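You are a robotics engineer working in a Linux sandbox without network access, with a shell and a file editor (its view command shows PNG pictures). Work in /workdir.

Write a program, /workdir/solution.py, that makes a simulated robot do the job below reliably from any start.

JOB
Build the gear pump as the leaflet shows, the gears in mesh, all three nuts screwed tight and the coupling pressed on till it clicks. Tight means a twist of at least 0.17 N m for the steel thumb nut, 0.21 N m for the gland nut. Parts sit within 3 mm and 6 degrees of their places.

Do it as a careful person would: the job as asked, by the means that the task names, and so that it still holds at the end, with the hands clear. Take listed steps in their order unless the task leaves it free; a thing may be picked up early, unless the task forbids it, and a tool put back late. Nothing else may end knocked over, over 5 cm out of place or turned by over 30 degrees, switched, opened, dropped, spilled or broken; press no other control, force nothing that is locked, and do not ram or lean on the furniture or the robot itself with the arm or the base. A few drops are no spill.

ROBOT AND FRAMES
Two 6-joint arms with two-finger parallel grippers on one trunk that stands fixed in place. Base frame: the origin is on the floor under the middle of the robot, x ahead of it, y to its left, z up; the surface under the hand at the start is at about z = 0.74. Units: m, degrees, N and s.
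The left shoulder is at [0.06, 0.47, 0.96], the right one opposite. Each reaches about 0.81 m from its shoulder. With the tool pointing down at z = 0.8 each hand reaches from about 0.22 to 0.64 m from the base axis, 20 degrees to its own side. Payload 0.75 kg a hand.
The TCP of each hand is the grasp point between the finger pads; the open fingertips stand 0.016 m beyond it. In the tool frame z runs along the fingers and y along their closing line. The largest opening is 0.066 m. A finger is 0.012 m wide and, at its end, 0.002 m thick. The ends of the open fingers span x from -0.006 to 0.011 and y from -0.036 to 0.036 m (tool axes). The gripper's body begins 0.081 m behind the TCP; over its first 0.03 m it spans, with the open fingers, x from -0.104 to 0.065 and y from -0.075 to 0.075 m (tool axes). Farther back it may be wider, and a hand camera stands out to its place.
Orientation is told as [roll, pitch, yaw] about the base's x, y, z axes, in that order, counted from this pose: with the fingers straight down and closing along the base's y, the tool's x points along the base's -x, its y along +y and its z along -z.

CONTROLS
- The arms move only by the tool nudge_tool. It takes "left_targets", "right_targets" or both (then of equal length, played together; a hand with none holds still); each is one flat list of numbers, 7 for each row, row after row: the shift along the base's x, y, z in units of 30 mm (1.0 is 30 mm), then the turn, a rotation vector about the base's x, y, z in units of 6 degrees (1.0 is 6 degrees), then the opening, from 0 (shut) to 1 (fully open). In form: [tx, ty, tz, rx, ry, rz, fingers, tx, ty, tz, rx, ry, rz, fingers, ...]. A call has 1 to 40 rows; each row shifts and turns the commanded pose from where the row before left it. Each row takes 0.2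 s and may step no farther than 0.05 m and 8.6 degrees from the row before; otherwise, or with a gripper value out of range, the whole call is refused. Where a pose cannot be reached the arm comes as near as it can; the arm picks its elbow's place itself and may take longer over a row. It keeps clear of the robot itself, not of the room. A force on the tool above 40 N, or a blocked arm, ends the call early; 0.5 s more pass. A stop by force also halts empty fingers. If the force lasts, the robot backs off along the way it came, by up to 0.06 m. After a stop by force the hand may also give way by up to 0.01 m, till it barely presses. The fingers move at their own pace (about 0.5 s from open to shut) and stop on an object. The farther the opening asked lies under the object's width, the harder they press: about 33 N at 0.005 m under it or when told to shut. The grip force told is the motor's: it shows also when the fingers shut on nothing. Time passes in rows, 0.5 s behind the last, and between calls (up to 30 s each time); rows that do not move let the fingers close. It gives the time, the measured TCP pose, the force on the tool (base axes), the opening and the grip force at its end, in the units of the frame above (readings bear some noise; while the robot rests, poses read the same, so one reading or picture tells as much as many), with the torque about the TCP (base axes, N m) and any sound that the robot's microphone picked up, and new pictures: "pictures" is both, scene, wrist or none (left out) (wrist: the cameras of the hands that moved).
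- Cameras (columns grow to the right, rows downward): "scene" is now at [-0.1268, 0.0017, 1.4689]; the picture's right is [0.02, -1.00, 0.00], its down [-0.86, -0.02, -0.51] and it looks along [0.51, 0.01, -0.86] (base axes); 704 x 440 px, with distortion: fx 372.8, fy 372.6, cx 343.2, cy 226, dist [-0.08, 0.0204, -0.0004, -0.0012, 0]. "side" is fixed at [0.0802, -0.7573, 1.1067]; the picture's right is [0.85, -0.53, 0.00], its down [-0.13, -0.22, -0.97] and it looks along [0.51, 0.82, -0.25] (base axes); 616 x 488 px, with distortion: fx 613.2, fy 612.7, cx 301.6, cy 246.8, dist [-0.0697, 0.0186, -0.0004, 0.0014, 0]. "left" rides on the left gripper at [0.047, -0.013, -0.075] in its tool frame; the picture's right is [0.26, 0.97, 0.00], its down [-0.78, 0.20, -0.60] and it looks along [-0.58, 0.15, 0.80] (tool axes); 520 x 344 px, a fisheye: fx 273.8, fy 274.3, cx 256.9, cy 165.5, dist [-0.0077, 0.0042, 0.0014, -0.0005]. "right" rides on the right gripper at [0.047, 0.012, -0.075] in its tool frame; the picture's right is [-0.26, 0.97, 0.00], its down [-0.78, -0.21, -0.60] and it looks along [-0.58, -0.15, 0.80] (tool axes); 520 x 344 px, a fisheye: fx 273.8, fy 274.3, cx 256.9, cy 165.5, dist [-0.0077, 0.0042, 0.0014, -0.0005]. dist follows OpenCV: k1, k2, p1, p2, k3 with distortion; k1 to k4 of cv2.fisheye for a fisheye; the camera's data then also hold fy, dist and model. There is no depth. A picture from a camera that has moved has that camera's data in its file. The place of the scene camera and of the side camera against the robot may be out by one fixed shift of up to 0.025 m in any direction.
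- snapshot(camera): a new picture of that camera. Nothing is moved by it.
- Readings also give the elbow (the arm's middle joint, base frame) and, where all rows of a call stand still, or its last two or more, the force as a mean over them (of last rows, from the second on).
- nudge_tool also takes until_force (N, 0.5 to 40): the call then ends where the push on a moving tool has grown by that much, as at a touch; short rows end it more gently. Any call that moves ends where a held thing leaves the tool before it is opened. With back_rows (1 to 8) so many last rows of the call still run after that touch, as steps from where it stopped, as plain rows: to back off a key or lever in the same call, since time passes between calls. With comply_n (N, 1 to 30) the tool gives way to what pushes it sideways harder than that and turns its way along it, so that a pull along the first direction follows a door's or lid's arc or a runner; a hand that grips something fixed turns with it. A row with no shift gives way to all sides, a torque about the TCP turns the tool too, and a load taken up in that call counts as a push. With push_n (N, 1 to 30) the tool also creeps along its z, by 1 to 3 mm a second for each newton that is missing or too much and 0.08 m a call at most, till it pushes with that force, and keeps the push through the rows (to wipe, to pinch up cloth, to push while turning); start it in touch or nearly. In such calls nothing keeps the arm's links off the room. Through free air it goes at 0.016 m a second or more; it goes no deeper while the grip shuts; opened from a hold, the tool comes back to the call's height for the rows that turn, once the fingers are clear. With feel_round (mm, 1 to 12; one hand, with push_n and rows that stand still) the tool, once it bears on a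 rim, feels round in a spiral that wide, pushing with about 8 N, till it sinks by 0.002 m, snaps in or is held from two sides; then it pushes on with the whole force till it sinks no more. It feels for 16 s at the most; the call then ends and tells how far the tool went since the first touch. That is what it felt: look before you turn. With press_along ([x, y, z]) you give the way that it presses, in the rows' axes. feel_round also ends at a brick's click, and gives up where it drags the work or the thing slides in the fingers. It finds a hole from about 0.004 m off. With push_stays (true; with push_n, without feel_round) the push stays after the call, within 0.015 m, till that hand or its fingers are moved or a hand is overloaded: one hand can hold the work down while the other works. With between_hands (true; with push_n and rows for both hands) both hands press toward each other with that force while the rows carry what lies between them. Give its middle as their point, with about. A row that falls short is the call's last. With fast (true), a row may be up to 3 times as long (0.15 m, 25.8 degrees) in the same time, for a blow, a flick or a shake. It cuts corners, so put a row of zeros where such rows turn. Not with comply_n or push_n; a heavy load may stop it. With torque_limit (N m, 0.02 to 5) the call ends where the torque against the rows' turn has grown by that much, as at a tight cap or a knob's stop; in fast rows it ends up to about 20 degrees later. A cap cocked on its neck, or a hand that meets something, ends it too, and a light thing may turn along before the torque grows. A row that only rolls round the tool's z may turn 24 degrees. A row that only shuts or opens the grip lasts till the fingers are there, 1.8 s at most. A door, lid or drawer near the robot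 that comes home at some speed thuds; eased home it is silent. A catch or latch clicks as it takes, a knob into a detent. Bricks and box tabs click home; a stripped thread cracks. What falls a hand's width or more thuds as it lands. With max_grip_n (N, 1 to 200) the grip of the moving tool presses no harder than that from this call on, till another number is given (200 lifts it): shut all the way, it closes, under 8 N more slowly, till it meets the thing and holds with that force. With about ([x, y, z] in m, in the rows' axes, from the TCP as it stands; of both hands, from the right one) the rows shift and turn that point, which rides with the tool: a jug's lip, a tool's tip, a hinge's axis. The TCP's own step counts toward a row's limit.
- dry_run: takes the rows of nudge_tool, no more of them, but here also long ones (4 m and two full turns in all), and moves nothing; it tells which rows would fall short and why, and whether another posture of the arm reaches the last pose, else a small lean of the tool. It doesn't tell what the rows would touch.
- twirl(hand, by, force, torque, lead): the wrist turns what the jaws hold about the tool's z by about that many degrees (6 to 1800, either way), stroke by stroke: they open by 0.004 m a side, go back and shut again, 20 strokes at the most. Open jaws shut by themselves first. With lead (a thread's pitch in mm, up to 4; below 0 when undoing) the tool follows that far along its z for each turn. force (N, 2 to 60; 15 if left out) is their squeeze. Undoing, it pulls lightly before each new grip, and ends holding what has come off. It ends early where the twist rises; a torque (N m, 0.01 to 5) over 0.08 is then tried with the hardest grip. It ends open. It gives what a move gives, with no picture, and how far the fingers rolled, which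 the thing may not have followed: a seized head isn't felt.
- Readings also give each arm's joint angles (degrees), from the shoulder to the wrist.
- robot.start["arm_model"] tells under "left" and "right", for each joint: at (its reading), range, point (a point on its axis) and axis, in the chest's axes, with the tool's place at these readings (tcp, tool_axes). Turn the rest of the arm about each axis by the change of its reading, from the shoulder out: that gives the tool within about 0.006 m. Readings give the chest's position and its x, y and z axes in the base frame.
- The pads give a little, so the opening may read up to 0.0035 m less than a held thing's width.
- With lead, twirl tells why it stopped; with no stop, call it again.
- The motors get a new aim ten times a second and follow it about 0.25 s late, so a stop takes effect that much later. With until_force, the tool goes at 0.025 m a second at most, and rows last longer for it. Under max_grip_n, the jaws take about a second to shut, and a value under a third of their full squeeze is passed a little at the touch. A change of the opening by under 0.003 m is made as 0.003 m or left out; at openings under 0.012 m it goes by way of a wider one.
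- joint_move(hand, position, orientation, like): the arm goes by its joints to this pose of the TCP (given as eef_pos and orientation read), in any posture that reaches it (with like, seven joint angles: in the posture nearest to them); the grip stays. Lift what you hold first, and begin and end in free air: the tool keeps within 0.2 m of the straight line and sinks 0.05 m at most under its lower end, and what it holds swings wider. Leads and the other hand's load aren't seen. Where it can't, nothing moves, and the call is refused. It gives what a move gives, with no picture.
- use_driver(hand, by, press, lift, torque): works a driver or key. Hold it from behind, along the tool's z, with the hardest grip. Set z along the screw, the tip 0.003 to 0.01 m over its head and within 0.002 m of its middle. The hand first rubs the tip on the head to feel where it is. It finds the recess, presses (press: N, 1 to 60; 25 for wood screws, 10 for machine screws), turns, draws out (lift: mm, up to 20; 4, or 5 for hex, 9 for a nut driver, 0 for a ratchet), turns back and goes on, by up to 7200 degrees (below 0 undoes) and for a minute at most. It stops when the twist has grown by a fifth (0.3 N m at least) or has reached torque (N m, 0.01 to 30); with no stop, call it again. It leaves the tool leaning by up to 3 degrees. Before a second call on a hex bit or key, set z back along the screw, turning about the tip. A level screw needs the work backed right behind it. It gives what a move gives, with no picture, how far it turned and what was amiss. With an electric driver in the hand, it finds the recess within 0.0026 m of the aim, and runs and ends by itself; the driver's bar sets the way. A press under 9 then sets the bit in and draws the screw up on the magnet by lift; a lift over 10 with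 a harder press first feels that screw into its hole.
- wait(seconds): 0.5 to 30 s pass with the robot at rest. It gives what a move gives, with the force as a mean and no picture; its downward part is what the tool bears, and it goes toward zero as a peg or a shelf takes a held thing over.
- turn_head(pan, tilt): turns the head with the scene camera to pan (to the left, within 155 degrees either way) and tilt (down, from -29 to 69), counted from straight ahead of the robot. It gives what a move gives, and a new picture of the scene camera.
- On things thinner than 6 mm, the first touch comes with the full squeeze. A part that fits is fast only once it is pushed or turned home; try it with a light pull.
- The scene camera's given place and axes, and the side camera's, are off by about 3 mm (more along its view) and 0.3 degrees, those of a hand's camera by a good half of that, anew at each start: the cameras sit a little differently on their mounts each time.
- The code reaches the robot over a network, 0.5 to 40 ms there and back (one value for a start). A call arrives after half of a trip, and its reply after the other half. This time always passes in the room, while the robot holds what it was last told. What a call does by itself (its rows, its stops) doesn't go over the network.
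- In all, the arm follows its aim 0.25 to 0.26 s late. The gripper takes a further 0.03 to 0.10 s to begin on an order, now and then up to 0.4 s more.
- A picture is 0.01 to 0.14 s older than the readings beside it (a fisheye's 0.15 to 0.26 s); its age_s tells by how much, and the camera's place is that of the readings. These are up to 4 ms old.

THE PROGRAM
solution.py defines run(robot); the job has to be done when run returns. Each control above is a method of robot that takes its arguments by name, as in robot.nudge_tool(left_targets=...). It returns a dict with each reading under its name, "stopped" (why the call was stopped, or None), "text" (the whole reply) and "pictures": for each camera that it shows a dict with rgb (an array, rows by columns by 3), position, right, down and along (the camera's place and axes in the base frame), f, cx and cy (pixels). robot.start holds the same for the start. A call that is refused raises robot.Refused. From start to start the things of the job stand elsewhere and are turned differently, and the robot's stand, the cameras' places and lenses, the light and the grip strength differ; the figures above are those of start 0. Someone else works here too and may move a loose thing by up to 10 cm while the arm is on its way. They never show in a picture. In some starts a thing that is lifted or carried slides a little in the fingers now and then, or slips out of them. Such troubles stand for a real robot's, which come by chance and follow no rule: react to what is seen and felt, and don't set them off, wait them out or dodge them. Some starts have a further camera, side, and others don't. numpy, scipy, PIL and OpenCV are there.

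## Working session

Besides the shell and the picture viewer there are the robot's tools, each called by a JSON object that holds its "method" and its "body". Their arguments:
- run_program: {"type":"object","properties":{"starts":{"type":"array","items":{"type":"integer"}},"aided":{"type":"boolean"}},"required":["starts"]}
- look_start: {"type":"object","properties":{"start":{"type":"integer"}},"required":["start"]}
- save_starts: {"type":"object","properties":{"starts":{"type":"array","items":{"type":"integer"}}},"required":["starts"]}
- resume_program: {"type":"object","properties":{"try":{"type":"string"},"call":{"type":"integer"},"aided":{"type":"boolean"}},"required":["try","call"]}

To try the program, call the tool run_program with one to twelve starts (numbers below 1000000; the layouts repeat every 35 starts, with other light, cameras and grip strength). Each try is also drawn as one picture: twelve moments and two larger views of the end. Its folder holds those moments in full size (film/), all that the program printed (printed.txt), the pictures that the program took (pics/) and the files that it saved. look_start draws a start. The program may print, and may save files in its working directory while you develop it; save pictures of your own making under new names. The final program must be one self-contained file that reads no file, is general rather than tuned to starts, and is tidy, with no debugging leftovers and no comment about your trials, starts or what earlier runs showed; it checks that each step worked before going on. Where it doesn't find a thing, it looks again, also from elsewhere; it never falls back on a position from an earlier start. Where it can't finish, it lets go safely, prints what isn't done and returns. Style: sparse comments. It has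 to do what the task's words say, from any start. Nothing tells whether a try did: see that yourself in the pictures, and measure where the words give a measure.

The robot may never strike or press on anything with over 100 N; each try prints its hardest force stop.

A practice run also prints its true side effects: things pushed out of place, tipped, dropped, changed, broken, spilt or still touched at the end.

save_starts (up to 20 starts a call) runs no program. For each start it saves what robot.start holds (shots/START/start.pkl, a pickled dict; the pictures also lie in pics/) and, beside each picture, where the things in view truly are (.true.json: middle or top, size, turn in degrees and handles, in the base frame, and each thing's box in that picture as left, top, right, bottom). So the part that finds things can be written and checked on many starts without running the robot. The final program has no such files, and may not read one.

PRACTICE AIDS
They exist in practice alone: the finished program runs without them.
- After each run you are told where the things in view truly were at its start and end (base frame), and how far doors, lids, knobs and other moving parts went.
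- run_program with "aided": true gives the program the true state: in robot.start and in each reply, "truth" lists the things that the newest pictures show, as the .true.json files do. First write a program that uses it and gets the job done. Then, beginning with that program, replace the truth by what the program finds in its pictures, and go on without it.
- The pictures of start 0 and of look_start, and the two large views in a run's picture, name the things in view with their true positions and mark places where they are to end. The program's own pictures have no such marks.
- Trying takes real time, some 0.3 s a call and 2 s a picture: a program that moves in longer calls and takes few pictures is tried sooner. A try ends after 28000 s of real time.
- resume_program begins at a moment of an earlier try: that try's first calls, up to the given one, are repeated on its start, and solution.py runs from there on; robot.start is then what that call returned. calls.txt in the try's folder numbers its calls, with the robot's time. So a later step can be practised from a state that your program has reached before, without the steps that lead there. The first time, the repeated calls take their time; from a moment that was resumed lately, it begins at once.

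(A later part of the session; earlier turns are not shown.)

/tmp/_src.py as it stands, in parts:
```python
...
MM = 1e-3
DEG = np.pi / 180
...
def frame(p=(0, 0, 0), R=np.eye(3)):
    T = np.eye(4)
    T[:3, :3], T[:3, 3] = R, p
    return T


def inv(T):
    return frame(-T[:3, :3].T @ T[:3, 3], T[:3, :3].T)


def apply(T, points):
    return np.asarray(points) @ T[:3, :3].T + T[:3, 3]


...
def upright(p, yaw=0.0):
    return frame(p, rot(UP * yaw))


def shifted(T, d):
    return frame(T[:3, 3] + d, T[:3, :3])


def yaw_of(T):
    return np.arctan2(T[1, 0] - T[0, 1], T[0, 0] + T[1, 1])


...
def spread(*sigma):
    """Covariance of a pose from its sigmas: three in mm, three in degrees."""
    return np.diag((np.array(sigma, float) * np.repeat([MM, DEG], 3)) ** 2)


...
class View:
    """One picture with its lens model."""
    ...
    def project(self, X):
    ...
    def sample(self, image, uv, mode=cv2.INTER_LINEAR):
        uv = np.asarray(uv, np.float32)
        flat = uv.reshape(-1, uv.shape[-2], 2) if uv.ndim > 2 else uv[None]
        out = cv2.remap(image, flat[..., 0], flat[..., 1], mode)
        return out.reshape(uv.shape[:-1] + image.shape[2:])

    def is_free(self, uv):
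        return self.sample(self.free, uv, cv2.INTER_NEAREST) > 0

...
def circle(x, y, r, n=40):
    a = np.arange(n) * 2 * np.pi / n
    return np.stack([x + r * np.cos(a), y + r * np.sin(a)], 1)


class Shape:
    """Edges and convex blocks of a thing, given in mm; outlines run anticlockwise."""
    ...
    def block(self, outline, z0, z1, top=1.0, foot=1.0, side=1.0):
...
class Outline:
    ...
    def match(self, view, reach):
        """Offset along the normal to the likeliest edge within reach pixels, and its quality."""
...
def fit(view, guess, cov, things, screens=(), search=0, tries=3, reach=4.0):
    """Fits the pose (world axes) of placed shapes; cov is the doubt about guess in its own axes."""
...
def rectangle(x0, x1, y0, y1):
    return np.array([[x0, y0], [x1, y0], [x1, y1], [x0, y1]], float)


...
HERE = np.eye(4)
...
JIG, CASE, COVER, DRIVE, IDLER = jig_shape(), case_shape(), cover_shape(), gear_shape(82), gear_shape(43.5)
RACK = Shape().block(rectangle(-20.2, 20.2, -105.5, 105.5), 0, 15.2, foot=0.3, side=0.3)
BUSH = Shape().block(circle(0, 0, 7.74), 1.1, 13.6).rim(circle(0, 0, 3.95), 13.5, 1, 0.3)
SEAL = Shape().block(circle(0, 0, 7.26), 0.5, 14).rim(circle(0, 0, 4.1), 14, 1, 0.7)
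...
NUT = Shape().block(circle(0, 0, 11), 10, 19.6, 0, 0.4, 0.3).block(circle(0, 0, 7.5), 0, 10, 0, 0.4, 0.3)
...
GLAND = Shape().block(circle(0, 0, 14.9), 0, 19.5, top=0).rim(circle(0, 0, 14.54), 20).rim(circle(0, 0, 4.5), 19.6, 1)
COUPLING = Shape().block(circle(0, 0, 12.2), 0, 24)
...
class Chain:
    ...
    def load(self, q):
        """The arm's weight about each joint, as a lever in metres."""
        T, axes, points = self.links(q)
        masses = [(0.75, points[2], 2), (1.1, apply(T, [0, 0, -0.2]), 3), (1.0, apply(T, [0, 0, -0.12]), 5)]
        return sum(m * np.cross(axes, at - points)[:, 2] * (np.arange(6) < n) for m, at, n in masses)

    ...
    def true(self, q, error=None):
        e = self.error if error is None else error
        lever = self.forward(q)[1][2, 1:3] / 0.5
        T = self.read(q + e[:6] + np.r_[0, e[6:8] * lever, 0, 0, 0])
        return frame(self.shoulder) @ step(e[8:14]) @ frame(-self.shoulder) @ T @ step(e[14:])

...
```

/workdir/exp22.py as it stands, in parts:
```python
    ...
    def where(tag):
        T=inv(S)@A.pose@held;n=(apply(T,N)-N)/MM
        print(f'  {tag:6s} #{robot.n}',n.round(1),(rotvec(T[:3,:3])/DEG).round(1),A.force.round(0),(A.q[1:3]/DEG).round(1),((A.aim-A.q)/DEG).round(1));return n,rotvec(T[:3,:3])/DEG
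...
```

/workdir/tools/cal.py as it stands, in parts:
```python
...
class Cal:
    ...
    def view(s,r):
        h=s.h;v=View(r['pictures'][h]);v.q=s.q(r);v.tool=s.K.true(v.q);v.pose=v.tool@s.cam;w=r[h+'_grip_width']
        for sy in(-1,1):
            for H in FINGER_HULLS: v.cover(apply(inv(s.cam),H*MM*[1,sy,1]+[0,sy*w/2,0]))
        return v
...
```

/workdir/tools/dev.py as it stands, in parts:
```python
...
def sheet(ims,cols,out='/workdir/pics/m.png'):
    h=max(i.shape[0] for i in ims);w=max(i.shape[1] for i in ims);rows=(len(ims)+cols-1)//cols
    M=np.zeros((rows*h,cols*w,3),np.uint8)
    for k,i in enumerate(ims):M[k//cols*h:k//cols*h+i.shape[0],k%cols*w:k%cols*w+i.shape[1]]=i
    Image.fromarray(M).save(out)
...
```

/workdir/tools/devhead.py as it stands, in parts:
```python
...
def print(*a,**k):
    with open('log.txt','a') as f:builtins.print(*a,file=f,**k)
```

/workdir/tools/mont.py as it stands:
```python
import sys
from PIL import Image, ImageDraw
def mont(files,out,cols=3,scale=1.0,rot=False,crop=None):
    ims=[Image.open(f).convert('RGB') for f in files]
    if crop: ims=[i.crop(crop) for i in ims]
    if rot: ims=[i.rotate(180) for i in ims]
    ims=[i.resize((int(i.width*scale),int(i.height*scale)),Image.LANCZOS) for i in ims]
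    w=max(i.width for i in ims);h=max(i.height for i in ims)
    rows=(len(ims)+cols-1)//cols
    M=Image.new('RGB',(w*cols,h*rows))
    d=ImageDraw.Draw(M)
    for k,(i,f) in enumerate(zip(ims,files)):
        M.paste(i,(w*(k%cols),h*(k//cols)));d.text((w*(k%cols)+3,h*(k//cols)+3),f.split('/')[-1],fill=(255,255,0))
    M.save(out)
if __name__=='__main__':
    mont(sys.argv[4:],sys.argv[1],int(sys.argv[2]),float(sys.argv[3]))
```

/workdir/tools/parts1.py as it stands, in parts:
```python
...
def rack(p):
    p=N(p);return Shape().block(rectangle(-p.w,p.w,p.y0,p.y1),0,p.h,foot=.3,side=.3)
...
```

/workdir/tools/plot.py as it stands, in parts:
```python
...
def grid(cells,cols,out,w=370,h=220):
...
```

```bash
cd /workdir; cp -r src src_old; cat > src/c_survey.py <<'E'


# ---------------------------------------------------------------- finding things by their colour

# Against the table: log brightness, log red over green, log blue over green; then their spreads.
TINTS = {"table": (-0.08, 0.0, 0.0, 0.25, 0.03, 0.035), "grey": (-0.2, -0.03, 0.115, 0.42, 0.04, 0.045),
         "black": (-1.55, 0.0, 0.03, 0.4, 0.13, 0.15), "green": (-0.9, -0.75, -0.3, 0.45, 0.3, 0.2),
         "orange": (-0.6, 0.7, -0.75, 0.45, 0.2, 0.3), "brass": (-0.75, 0.22, -0.62, 0.45, 0.1, 0.24),
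         "blue": (-0.9, -0.55, 0.75, 0.45, 0.3, 0.3)}


class Survey:
    """A picture laid flat on the table, each place rated by its colour."""

    CELL = 1.5 * MM
    AXES = np.arange(0.18, 0.86, CELL), np.arange(-0.56, 0.6, CELL)

    def __init__(self, view, table):
        self.view, self.table, self.level = view, table, table + 8 * MM
        self.grid = np.stack(np.meshgrid(*self.AXES, indexing="ij"), -1)
        local = apply(inv(view.pose), np.dstack([self.grid, np.full(self.grid.shape[:2], self.level)]))
        self.uv = np.where(local[..., 2:] > 0.01, view.project(local), -1)
        self.seen = view.is_free(self.uv)
        rgb = np.maximum(view.sample(cv2.GaussianBlur(view.rgb, (0, 0), 0.7), self.uv), 0)
        colour = np.log(rgb + 2) @ np.array([[1 / 3, 1, 0], [1 / 3, -1, -1], [1 / 3, 0, 1]], np.float32)
        near = self.seen & (np.abs(self.grid - [0.45, 0]) < [0.2, 0.42]).all(-1)
        usual = ground = np.median(colour[near], 0) if near.any() else np.zeros(3, np.float32)
        for limit in ([0.5, 0.06, 0.06], [0.25, 0.05, 0.05], [0.15, 0.04, 0.04]):
            bare = (self.seen & (np.abs(colour - ground) < limit).all(-1)).astype(np.float32)[..., None]
            total, weight = (cv2.blur(cv2.blur(a, (31, 31)), (31, 31)) for a in (colour * bare, bare))
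            ground = (total + 0.01 * usual) / (weight[..., None] + 0.01)
        odds = np.array([np.exp(-0.5 * (((colour - ground - t[:3]) / t[3:]) ** 2).sum(-1)) for t in TINTS.values()])
        self.share = dict(zip(TINTS, (odds / (odds.sum(0) + 1e-3) * self.seen).astype(np.float32)))

    def outline(self, shape, pose, corner, size, grow=0):
        """What a placed shape covers of a patch of the flat picture."""
        mask, eye = np.zeros(size, np.uint8), self.view.pose[:3, 3]
        for ring, _, z0, z1, _ in shape.blocks:
            X = apply(pose, np.vstack([np.c_[ring, np.full(len(ring), z)] for z in (z0, z1)]))
            xy = eye[:2] + (X - eye)[:, :2] * (eye[2] - self.level) / np.maximum(eye[2] - X[:, 2:], 0.01)
            cv2.fillConvexPoly(mask, cv2.convexHull(np.int32((xy - corner)[:, ::-1] / self.CELL * 8)), 1, shift=3)
        return ndimage.binary_dilation(mask, iterations=grow) if grow else mask > 0

    def explained(self, known):
        mask = np.zeros(self.seen.shape, bool)
        for shape, pose in known:
            mask |= self.outline(shape, pose, self.grid[0, 0], mask.shape)
        return ndimage.binary_dilation(mask, iterations=2)

    def search(self, shape, tints, rests, known=(), near=None, reach=np.inf):
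        """The likeliest places of a shape that lies in one of the poses rests, as (score, pose), best first."""
        taken = self.explained(known)
        like = sum(self.share[tint] for tint in tints) * ~taken
        ground = np.where(taken | ~self.seen, np.float32(0.8), self.share["table"])
        middle = np.array([0.45, 0.0]) if near is None else near[:2]
        half = int((np.linalg.norm(shape.cloud, axis=1).max() + 0.02) / self.CELL)
        scores = []
        for rest in rests:
            patch = shape, shifted(rest, [*middle, self.table]), middle - half * self.CELL, (2 * half + 1,) * 2
            inside, ring = self.outline(*patch), self.outline(*patch, 6) & ~self.outline(*patch, 3)
            scores.append(cv2.filter2D(like, -1, inside / inside.sum()) * cv2.filter2D(ground, -1, ring / ring.sum()))
        best = np.max(scores, 0) * (np.linalg.norm(self.grid - middle, axis=-1) < reach)
        found = []
        for _ in range(4):
            k = np.unravel_index(best.argmax(), best.shape)
            found.append((best[k], shifted(rests[np.argmax([s[k] for s in scores])], [*self.grid[k], self.table])))
            best *= ~self.outline(shape, found[-1][1], self.grid[0, 0], best.shape, 4)
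        return found
E
git init -q 2>/dev/null; cat > /tmp/sv.py <<'E'
import sys;sys.path.insert(0,'/workdir/tools')
from dev import *
import time
from collections import defaultdict
R=defaultdict(list);ims=[]
turns=lambda step,span=180:[upright([0,0,0],a*DEG) for a in np.arange(-span/2,span/2,step)]
PLATE=Shape().block(rectangle(-51.64, 51.64, -91.59, 91.59), 1.2, 10.9)
for n in range(35):
    st=pickle.load(open(f'/workdir/shots/{n}/start.pkl','rb'));v=View(st['pictures']['scene'])
    T=json.load(open(f'/workdir/shots/{n}/pics/000_scene.true.json'))['things']
    g=v.rgb.mean(-1);dark=ndimage.binary_opening(g<.42*np.percentile(g,70),np.ones((3,3)))&(v.rgb[...,2]<1.5*v.rgb[...,0]);lab,k=ndimage.label(dark);big=np.bincount(lab.ravel())>300;big[0]=0
    v.free[ndimage.binary_dilation(big[lab],iterations=3)]=0
    t0=time.time();s=Survey(v,.74);t1=time.time()
    sc,jig=s.search(JIG,['blue'],turns(6))[0];t2=time.time()
    f=fit(v,jig,spread(5,5,15,.3,.3,4),[(JIG,HERE)],search=4,reach=3);jig=f.pose
    v.pose=shifted(v.pose,[0,0,.74-jig[2,3]]);dz=.74-jig[2,3];jig=shifted(jig,[0,0,dz]);s=Survey(v,.74);off=jig[:2,3]-[.575,.03]
    known=[(JIG,jig)];line=f'{n} jig {sc:.2f} {f.support:.2f} dz {dz/MM:.0f} off {(off/MM).round(0)} yaw {yaw_of(jig)/DEG:.1f}'
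    c=s.search(RACK,['grey','brass'],turns(4),known);rack=fit(v,c[0][1],spread(4,4,.5,.2,.2,3),[(RACK,HERE)],search=3,reach=2).pose;known+=[(RACK,rack),(DRIVE,rack@frame([0,.0795,.004])),(IDLER,rack@frame([0,.0195,.004]))]
    R['rack'].append([c[0][0],c[1][0],*((rack[:2,3]-off-[.585,.2845])/MM)])
    c=s.search(CASE,['grey'],turns(6),known);sup=[]
    for sc,p in c[:2]:
        fs=[fit(v,p@upright([0,0,0],a),spread(3,3,.5,.2,.2,4),[(sh,HERE)],search=2,reach=2) for sh in(CASE,COVER) for a in(0,np.pi)]
        t=min(T,key=lambda t:np.linalg.norm(t['centre'][:2]-p[:2,3]+off));d=np.linalg.norm(t['centre'][:2]-p[:2,3]+off)/MM
        hole=s.outline(Shape().block(circle(0,0,8),7,9),p,s.grid[0,0],s.seen.shape)
        line+=f' | {t["name"][:6]} {sc:.2f} d{d:.0f} {np.array([f.support for f in fs])} {s.share["grey"][hole].mean():.2f}'
        if sc>.3:known.append((CASE,p))
    for name,sh,tint,k in(('bush',BUSH,'black',2),('seal',SEAL,'green',1),('coupling',COUPLING,'orange',1),('gland',GLAND,'brass',1),('thumb',NUT,'grey',2)):
        c=s.search(sh,[tint],[HERE],known)
        for sc,p in c[:k]:
            t=min([t for t in T if name in t['name']],key=lambda t:np.linalg.norm(t['centre'][:2]-p[:2,3]+off));e=(p[:2,3]-off-t['centre'][:2])/MM;R[name].append([sc,c[k][0],*e]);known.append((sh,p))
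            if np.linalg.norm(e)>10:line+=f' BAD {name} {sc:.2f} {e.round(0)}'
    print(line,flush=True)
    if n in(1,3,8,17):ims.append((255*np.dstack([s.share['grey']+s.share['orange']+s.share['brass']*.6,s.share['table']*.4+s.share['green']+s.share['brass']*.6,s.share['blue']+s.share['black']*.5]).clip(0,1)).astype(np.uint8)[::-1,::-1])
print(t1-t0,t2-t1)
for k,a in R.items():
    a=np.array(a);print(k,'score',np.percentile(a[:,0],[0,5,50]),'next',np.percentile(a[:,1],[50,95,100]),'err med',np.median(a[:,2:],0),'abs90',np.percentile(np.abs(a[:,2:]),90,axis=0))
sheet(ims,2,'/tmp/m.png')
E
python3 /tmp/sv.py
```

```text
0 jig 0.48 0.84 dz 6 off [-12.  -4.] yaw 0.1 | gear c 0.65 d4 [0.94 0.79 0.73 0.58] 0.10 | idler  0.45 d121 [0.3  0.34 0.27 0.32] 0.99 BAD thumb 0.54 [ 278. -154.]
1 jig 0.46 0.91 dz 6 off [  2. -11.] yaw -0.1 | gear c 0.63 d4 [0.92 0.78 0.73 0.61] 0.08 | dowel  0.47 d172 [0.38 0.33 0.22 0.27] 0.99
2 jig 0.44 0.80 dz 3 off [ 1. -8.] yaw 0.0 | gear c 0.64 d4 [0.95 0.78 0.72 0.57] 0.09 | dowel  0.54 d208 [0.36 0.49 0.22 0.26] 0.99 BAD thumb 0.74 [ 231. -130.] BAD thumb 0.68 [276. -63.]
3 jig 0.41 0.84 dz 1 off [ -1. -14.] yaw -0.3 | gear c 0.50 d4 [0.85 0.79 0.73 0.55] 0.08 | dowel  0.47 d214 [0.28 0.32 0.3  0.29] 0.99
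4 jig 0.49 0.93 dz 3 off [ 4. -7.] yaw -0.1 | pump c 0.66 d6 [0.49 0.44 0.87 0.68] 0.94 | gear c 0.60 d4 [0.95 0.82 0.74 0.61] 0.12 BAD thumb 0.64 [ 224. -142.] BAD thumb 0.58 [ 276. -155.]
5 jig 0.44 0.86 dz 2 off [ 3. -6.] yaw 0.2 | gear c 0.65 d4 [0.94 0.78 0.74 0.61] 0.22 | dowel  0.47 d195 [0.36 0.41 0.31 0.28] 0.99
6 jig 0.39 0.78 dz 3 off [6. 9.] yaw -0.3 | gear c 0.63 d4 [0.86 0.71 0.66 0.55] 0.12 | pump c 0.59 d8 [0.45 0.43 0.45 0.49] 0.97 BAD bush 0.66 [ 144. -128.]
7 jig 0.42 0.90 dz 2 off [-7. 12.] yaw 0.2 | gear c 0.63 d4 [0.9  0.8  0.73 0.53] 0.19 | dowel  0.52 d226 [0.35 0.3  0.25 0.27] 0.99
8 jig 0.40 0.84 dz 0 off [-15.   2.] yaw -0.0 | gear c 0.65 d6 [0.89 0.73 0.66 0.51] 0.11 | pump c 0.64 d11 [0.39 0.4  0.43 0.32] 0.95 BAD thumb 0.54 [311. 211.]
9 jig 0.45 0.87 dz 2 off [-17.   1.] yaw -0.2 | gear c 0.64 d2 [0.94 0.81 0.74 0.58] 0.18 | dowel  0.47 d228 [0.36 0.4  0.36 0.3 ] 0.99 BAD thumb 0.45 [469. 589.]
10 jig 0.51 0.84 dz 7 off [-10.  -3.] yaw 0.5 | gear c 0.65 d6 [0.92 0.81 0.74 0.59] 0.17 | dowel  0.47 d208 [0.37 0.29 0.25 0.18] 0.99 BAD thumb 0.73 [236. -66.]
11 jig 0.47 0.92 dz 4 off [4. 6.] yaw -0.1 | gear c 0.65 d4 [0.94 0.8  0.73 0.57] 0.12 | dowel  0.48 d218 [0.4  0.42 0.34 0.34] 0.99
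12 jig 0.44 0.87 dz 3 off [10.  5.] yaw 0.0 | gear c 0.65 d3 [0.97 0.82 0.76 0.61] 0.16 | dowel  0.47 d197 [0.33 0.35 0.29 0.29] 0.99 BAD thumb 0.52 [145. -71.]
13 jig 0.25 0.34 dz -19 off [-37.   7.] yaw 12.5 | pump c 0.56 d239 [0.32 0.23 0.27 0.28] 0.99 | gear c 0.48 d23 [0.43 0.5  0.48 0.38] 0.41 BAD bush 0.50 [14. -4.] BAD bush 0.46 [11. -7.] BAD seal 0.80 [ 14. -10.] BAD coupling 0.54 [14. -8.] BAD gland 0.76 [16.  5.] BAD thumb 0.59 [499. -71.] BAD thumb 0.55 [240. -67.]
14 jig 0.49 0.84 dz 6 off [-16.  -1.] yaw -0.2 | gear c 0.63 d4 [0.93 0.77 0.7  0.62] 0.10 | pump c 0.60 d10 [0.66 0.48 0.81 0.65] 0.93
15 jig 0.29 0.96 dz -3 off [-6. 16.] yaw -0.2 | gear c 0.57 d2 [0.92 0.74 0.71 0.55] 0.22 | pump c 0.55 d15 [0.43 0.38 0.43 0.35] 0.97 BAD bush 0.27 [  60. -638.]
16 jig 0.40 0.81 dz 2 off [ -8. -10.] yaw 0.3 | dowel  0.47 d210 [0.33 0.39 0.3  0.34] 0.99 | gear c 0.46 d5 [0.95 0.75 0.73 0.53] 0.13
17 jig 0.49 0.86 dz 5 off [ -6. -11.] yaw 0.4 | gear c 0.62 d6 [0.94 0.79 0.68 0.59] 0.04 | drive  0.46 d208 [0.37 0.41 0.34 0.37] 0.99 BAD thumb 0.56 [141. -35.] BAD thumb 0.52 [ 121. -137.]
18 jig 0.41 0.87 dz -1 off [-7. 18.] yaw -0.5 | gear c 0.64 d3 [0.85 0.69 0.7  0.6 ] 0.12 | dowel  0.47 d222 [0.37 0.33 0.33 0.33] 0.99 BAD thumb 0.56 [ 425. -145.]
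19 jig 0.40 0.91 dz -0 off [-5. 10.] yaw -0.1 | gear c 0.62 d3 [0.92 0.75 0.74 0.63] 0.11 | dowel  0.60 d271 [0.19 0.27 0.27 0.31] 0.99
20 jig 0.44 0.65 dz 2 off [-13.   8.] yaw -0.1 | gear c 0.68 d7 [0.82 0.7  0.72 0.61] 0.17 | pump c 0.45 d6 [0.71 0.55 0.42 0.44] 0.97
21 jig 0.20 0.82 dz -15 off [-16.  12.] yaw -0.1 | gear c 0.59 d5 [0.86 0.59 0.77 0.62] 0.22 | pump c 0.47 d15 [0.46 0.38 0.47 0.4 ] 0.95 BAD bush 0.30 [ 204. -642.] BAD thumb 0.52 [ -51. -515.]
22 jig 0.34 0.93 dz 3 off [-11.   2.] yaw -0.2 | dowel  0.47 d226 [0.4  0.37 0.33 0.37] 0.99 | dowel  0.43 d195 [0.41 0.42 0.47 0.44] 0.01
23 jig 0.40 0.89 dz 3 off [-10.   3.] yaw -0.1 | gear c 0.58 d5 [0.89 0.75 0.7  0.59] 0.10 | pump c 0.57 d15 [0.32 0.35 0.4  0.34] 0.99
24 jig 0.20 0.39 dz -8 off [-37.  17.] yaw 16.5 | gear c 0.61 d19 [0.83 0.7  0.71 0.59] 0.17 | dowel  0.49 d242 [0.24 0.24 0.23 0.24] 0.99 BAD bush 0.55 [19. -8.] BAD bush 0.34 [ 287. -401.] BAD seal 0.83 [ 16. -10.] BAD coupling 0.52 [19. -7.] BAD gland 0.80 [17.  2.] BAD thumb 0.57 [19. -3.] BAD thumb 0.54 [  31. -510.]
25 jig 0.52 0.91 dz 3 off [-5. -7.] yaw -0.2 | pump c 0.72 d2 [0.66 0.48 0.86 0.7 ] 0.91 | gear c 0.63 d4 [0.94 0.81 0.68 0.59] 0.03
26 jig 0.28 0.91 dz -1 off [-3. 10.] yaw -0.0 | gear c 0.64 d2 [0.92 0.77 0.74 0.61] 0.25 | gland  0.50 d345 [0.08 0.06 0.08 0.08] 0.87 BAD thumb 0.69 [452.  36.]
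27 jig 0.47 0.83 dz 5 off [-12.  10.] yaw 0.0 | gear c 0.63 d6 [0.92 0.77 0.75 0.59] 0.04 | idler  0.45 d114 [0.39 0.36 0.28 0.23] 0.99 BAD thumb 0.62 [107. 114.] BAD thumb 0.49 [64. 25.]
28 jig 0.47 0.84 dz 6 off [4. 0.] yaw -0.0 | pump c 0.64 d9 [0.46 0.35 0.62 0.51] 0.96 | gear c 0.60 d5 [0.96 0.81 0.77 0.61] 0.11
29 jig 0.48 0.90 dz 4 off [ 5. -7.] yaw 0.1 | pump c 0.65 d6 [0.56 0.49 0.78 0.52] 0.95 | gear c 0.63 d4 [0.95 0.78 0.74 0.59] 0.08
30 jig 0.44 0.88 dz 6 off [-8. 10.] yaw 0.0 | gear c 0.64 d3 [0.96 0.82 0.74 0.64] 0.04 | dowel  0.46 d196 [0.36 0.38 0.3  0.3 ] 0.99 BAD thumb 0.50 [129. 164.]
31 jig 0.39 0.92 dz 4 off [6. 2.] yaw -0.2 | gear c 0.64 d2 [0.93 0.78 0.77 0.59] 0.05 | dowel  0.47 d213 [0.27 0.42 0.35 0.3 ] 0.99
32 jig 0.49 0.83 dz 3 off [ 4. 17.] yaw 0.3 | gear c 0.65 d4 [0.92 0.8  0.7  0.59] 0.31 | dowel  0.47 d219 [0.37 0.32 0.3  0.27] 0.99
33 jig 0.38 0.93 dz 2 off [-17.   8.] yaw 0.1 | gear c 0.63 d5 [0.94 0.8  0.74 0.62] 0.11 | dowel  0.45 d217 [0.42 0.39 0.29 0.25] 0.99 BAD thumb 0.69 [166. -91.]
34 jig 0.50 0.84 dz 7 off [-12.   3.] yaw -0.3 | gear c 0.63 d3 [0.91 0.78 0.74 0.59] 0.10 | dowel  0.46 d222 [0.39 0.3  0.37 0.33] 0.99
0.14031648635864258 0.541388988494873
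rack score [0.76 0.77 0.8 ] next [0.53 0.57 0.65] err med [ 0.4  -0.92] abs90 [2.48 2.17]
bush score [0.27 0.34 0.6 ] next [0.26 0.45 0.56] err med [-0.32 -1.03] abs90 [8.12 4.56]
seal score [0.79 0.8  0.84] next [0.18 0.22 0.23] err med [ 0.73 -1.57] abs90 [2.84 4.55]
coupling score [0.44 0.5  0.54] next [0.23 0.27 0.3 ] err med [2.14 1.9 ] abs90 [5.56 5.55]
gland score [0.76 0.78 0.8 ] next [0.21 0.22 0.3 ] err med [1.1  1.39] abs90 [3.19 3.91]
thumb score [0.42 0.49 0.55] next [0.47 0.57 0.59] err med [ 4.74 -1.18] abs90 [276.22 146.22]
```

View /tmp/m.png

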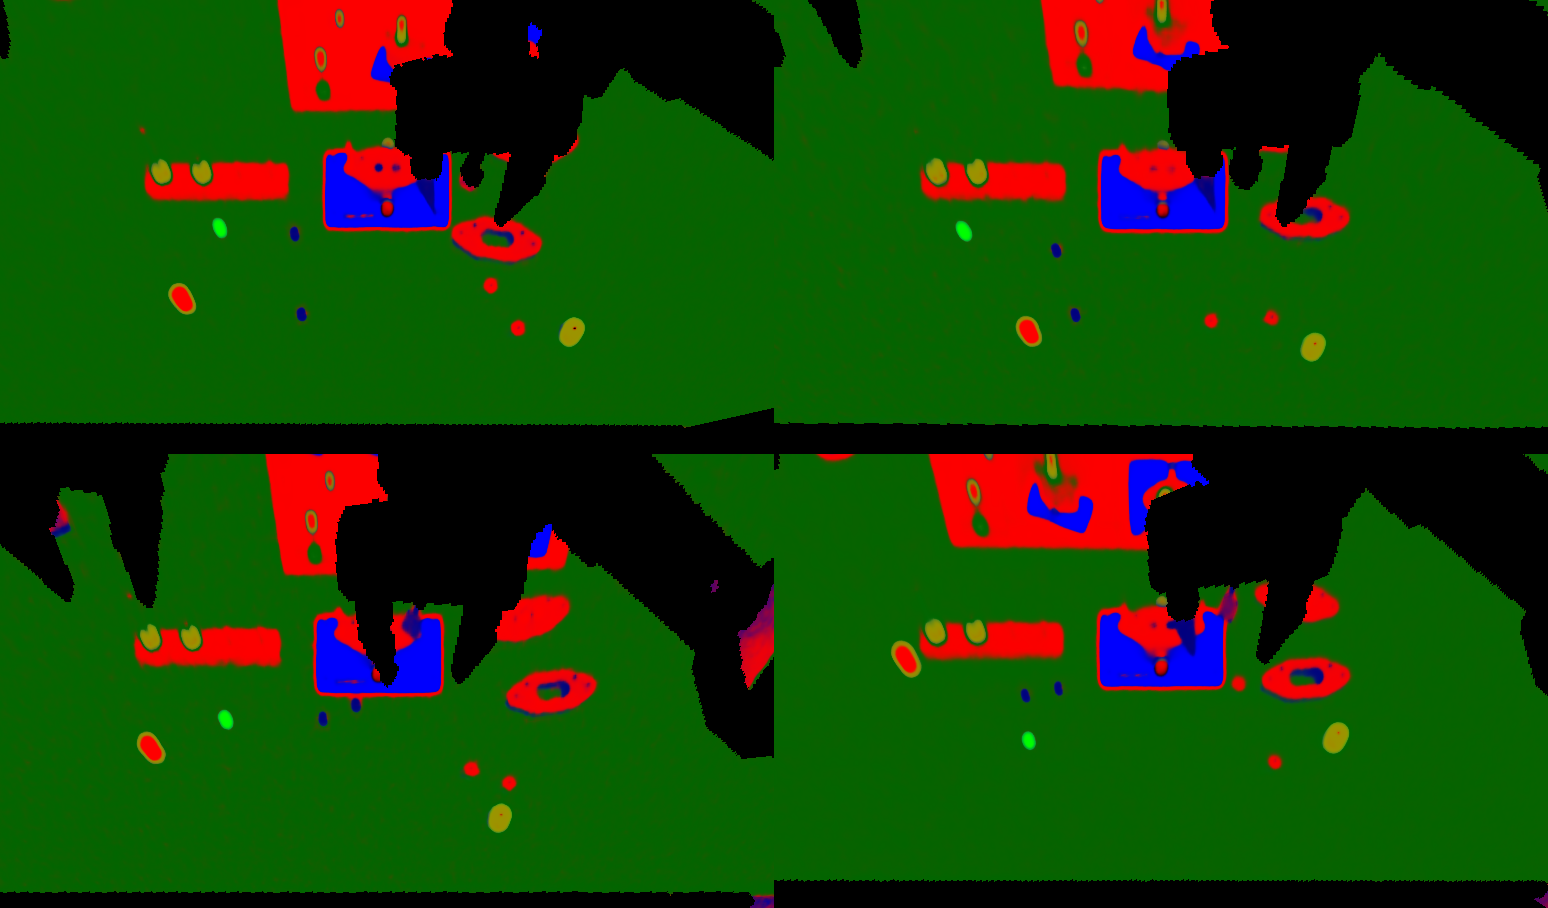

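```bash
cd /workdir
cat runs/0{22,23,3?,40,42}_start*/log.txt runs/0{17,18,19,20,21,22,23}_start*/printed.txt 2>/dev/null | grep "   fit " | python3 -c "
import sys,re,collections,numpy as np
D=collections.defaultdict(list)
for l in sys.stdin:
    m=re.match(r'\s+fit (.*?) \[.*\] ([\d.]+) (\d+) pic',l)
    if m:D[m[1]].append((float(m[2]),int(m[3])))
for k,a in D.items():a=np.array(a);print(f'{k:22s}',len(a),np.percentile(a[:,0],[0,10,50,90]).round(2),np.percentile(a[:,1],[0,10,50,90]).round(0))
"; grep -v "   fit" runs/036_start0/log.txt | cut -c1-150 | head -60
```

```text
gear case              5 [0.74 0.74 0.76 0.82] [234. 264. 314. 325.]
jig                    141 [0.49 0.69 0.83 0.92] [  4. 123. 341. 438.]
case                   2 [0.69 0.69 0.7  0.71] [289. 290. 294. 297.]
drive gear             4 [0.54 0.56 0.64 0.72] [ 30.  44. 104. 145.]
held drive gear        2 [0.57 0.57 0.58 0.59] [ 97.  97.  99. 101.]
idler gear             4 [0.57 0.59 0.64 0.67] [  9.  29. 100. 131.]
held idler gear        2 [0.63 0.63 0.64 0.66] [119. 120. 122. 124.]
pump cover             9 [0.54 0.56 0.65 0.77] [ 88. 168. 276. 317.]
cover                  9 [0.64 0.67 0.7  0.7 ] [268. 285. 293. 295.]
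steel thumb nut        20 [0.57 0.7  0.76 0.82] [56. 64. 72. 78.]
held steel thumb nut   4 [0.55 0.6  0.77 0.86] [43. 47. 61. 65.]
shaft seal             3 [0.76 0.77 0.81 0.89] [69. 69. 70. 74.]
held shaft seal        2 [0.72 0.72 0.72 0.73] [38. 38. 38. 38.]
gland nut              30 [0.06 0.19 0.28 0.75] [  7.  28.  40. 116.]
held gland nut         5 [0.06 0.14 0.29 0.8 ] [  3.   8.  37. 103.]
shaft coupling         3 [0.79 0.79 0.79 0.81] [109. 113. 129. 132.]
held shaft coupling    2 [0.75 0.76 0.82 0.88] [85. 86. 92. 98.]
carbon bush            48 [0.04 0.63 0.83 0.91] [ 3. 57. 64. 71.]
held carbon bush       44 [0.   0.46 0.64 0.84] [ 0. 18. 36. 45.]
dowel pin              36 [0.26 0.34 0.48 0.82] [ 7. 12. 22. 40.]
held dowel pin         39 [0.   0.45 0.62 0.89] [ 0.  5. 24. 36.]
in 262 z 0.0 r 0.641 [ 16.7  55.   70.1  61.6  32.5 -84.4] [ 0.01 -3.9  -0.31 -0.1  -0.22  0.62] [ 19.7   5.7 -16.7]
in 263 z 5.9 r 0.623 [ 16.5  51.   77.5  66.9  30.8 -90.7] [-0.12 -3.12 -0.48  0.02 -0.02  0.26] [ 15.7   3.9 -13.5]
in 264 z 6.6 r 0.601 [ 16.1  47.8  84.1  71.9  30.1 -97. ] [-0.07 -2.82 -0.56  0.53 -0.33 -0.06] [ 13.3   3.4 -13.3]
in 265 z 4.9 r 0.583 [  15.7   45.4   89.7   77.4   29.4 -103.5] [-0.11 -3.13 -0.08  0.48 -0.27 -0.1 ] [ 12.9   4.  -13.2]
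in 266 z 3.7 r 0.562 [  15.1   42.9   95.7   83.6   29.2 -111.1] [ 0.06 -3.08 -0.37 -0.44 -0.31  1.04] [ 11.3   2.9 -13.3]
lift 267 z 34.8 r 0.56 [  15.1   38.5   96.5   77.    30.  -103.9] [-0.06 -2.6  -0.69  0.46  0.13  0.02] [  7.3   2.8 -12.3]
lift 268 z 65.0 r 0.561 [ 15.1  34.8  96.2  71.2  31.3 -97.3] [-0.04 -2.97 -1.17 -0.33  0.05  0.86] [  1.3   0.3 -11.9]
  over   #271 [ -7.6  -4.  158.8] [-0.1  0.1  0.4] [-16. -16.  -7.] [52.4 42.4] [-0.1 -0.3 -2.9 -0.5  0.3  0.5]
  high   #273 [ -3.   -6.4 126.6] [-0.4  0.1 -0.3] [-12. -10.  -3.] [54.4 44.7] [-0.  -0.8 -2.1 -0.1  0.   0.2]
  high   #275 [ -1.8  -1.9 126.7] [ 0.8 -0.2 -0. ] [-12. -11.  -3.] [54.8 44.3] [ 0.2 -0.4 -2.5 -0.5 -0.1  0.3]
STATE hover call 275
[[-0.4711987521753823, -0.5250808076672635, -0.7087043681027304, 0.024472792692526335], [-0.7378663284785656, 0.674880949707994, -0.009433187096766459
   up     #276 [-2.3 -1.2  3.7] [-0.  -0.1  0.1] -2.0
   land   #277 [ 1.9 -1.5  0.6] [ 1.2 -1.2 -0.1] 2.0
     aim [0. 0.] [0. 0.] TRUE [0. 0.] tilt 1 foot -82
   up     #278 [0.4 0.2 7.9] [ 0.2 -0.5 -0.2] -11.0
   land   #279 [ 0.6 -0.1 -4.8] [ 0.7 -0.7 -0.2] -0.0
   TRUE pump cover [  0.   1. 119.] yaw -90.0 tilt 1 z [105. 132.]
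   TRUE drive gear [ 0. 13. 71.] yaw -157.0 tilt 0 z [ 30. 112.]
  z      #280 [  0.4   0.2 106.8] [ 0.5 -0.6 -0.4] [ 1.  1. -1.] [56.9 44.3] [-0.1 -0.9 -1.   0.3 -0.2 -0.5]
  z      #281 [  0.7   0.5 102.4] [ 0.4 -0.1  0.2] [-17. -15.  -3.] [57.8 43.1] [-0.  -0.9 -1.9 -0.5  0.   0.5]
  z      #282 [  2.7   2.2 101. ] [ 0.8 -0.7  0.1] [-15. -15.   0.] [58.2 43. ] [ 0.1 -0.7 -1.1 -0.5 -0.1  0.5]
   TRUE pump cover [  2.   1. 101.] yaw -90.0 tilt 1 z [ 88. 114.]
  z      #284 [ 1.9  0.8 89.2] [-0.5  0.8 -0.1] [-14. -13.  -2.] [59.2 42.9] [ 0.  -0.6 -2.3 -0.6  0.2  0.5]
  z      #285 [ 0.9  0.2 77.6] [-0.   0.3 -0.1] [ 23.  20. -11.] [59.2 45.6] [-0.  -3.9 -1.  -0.  -0.4 -0.2]
   TRUE pump cover [ 1.  1. 88.] yaw -90.0 tilt 0 z [ 75. 100.]
  z      #287 [ 0.8  0.4 76. ] [ 0.2  0.1 -0.4] [ 20.  20. -11.] [59.1 46.2] [-0.  -3.7 -0.9 -0.3 -0.4 -0.3]
  z      #288 [ 0.7  0.8 73.4] [ 0.4 -0.2 -0.2] [-3. -1. -1.] [59.2 46.8] [-0.1 -0.7 -1.3  0.2 -0.1 -0.5]
  z      #289 [ 1.2  1.1 72.9] [ 0.5 -0.3 -0.2] [-9. -9.  2.] [59.3 46.8] [-0.1 -0.3 -2.1  0.2  0.1 -0.4]
  z      #290 [ 0.6  0.7 62.1] [ 0.4 -0.1  0.3] [-14. -13.  -1.] [60.2 46.9] [ 0.1 -0.7 -2.3 -0.9  0.   1. ]
   TRUE pump cover [ 1.  1. 70.] yaw -90.0 tilt 0 z [58. 82.]
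  end    #292 [ 1.1  0.9 58.2] [-0.1 -0.  -0.2] [-17. -17.   1.] [60.9 46.2] [ 0.1 -0.9 -1.2 -0.3 -0.7  0.4]
seat [ 0.1   0.08  0.33 -0.1   0.51 -0.15]
   TRUE pump cover [ 1.  1. 70.] yaw -90.0 tilt 0 z [58. 82.]
STATE cover call 298
```

```bash
cd /workdir; python3 tools/mont.py /tmp/m.png 3 0.5 runs/042_start0/dbg/{009,012,014,036,037,038}.jpg
```

```text
(no output)
```

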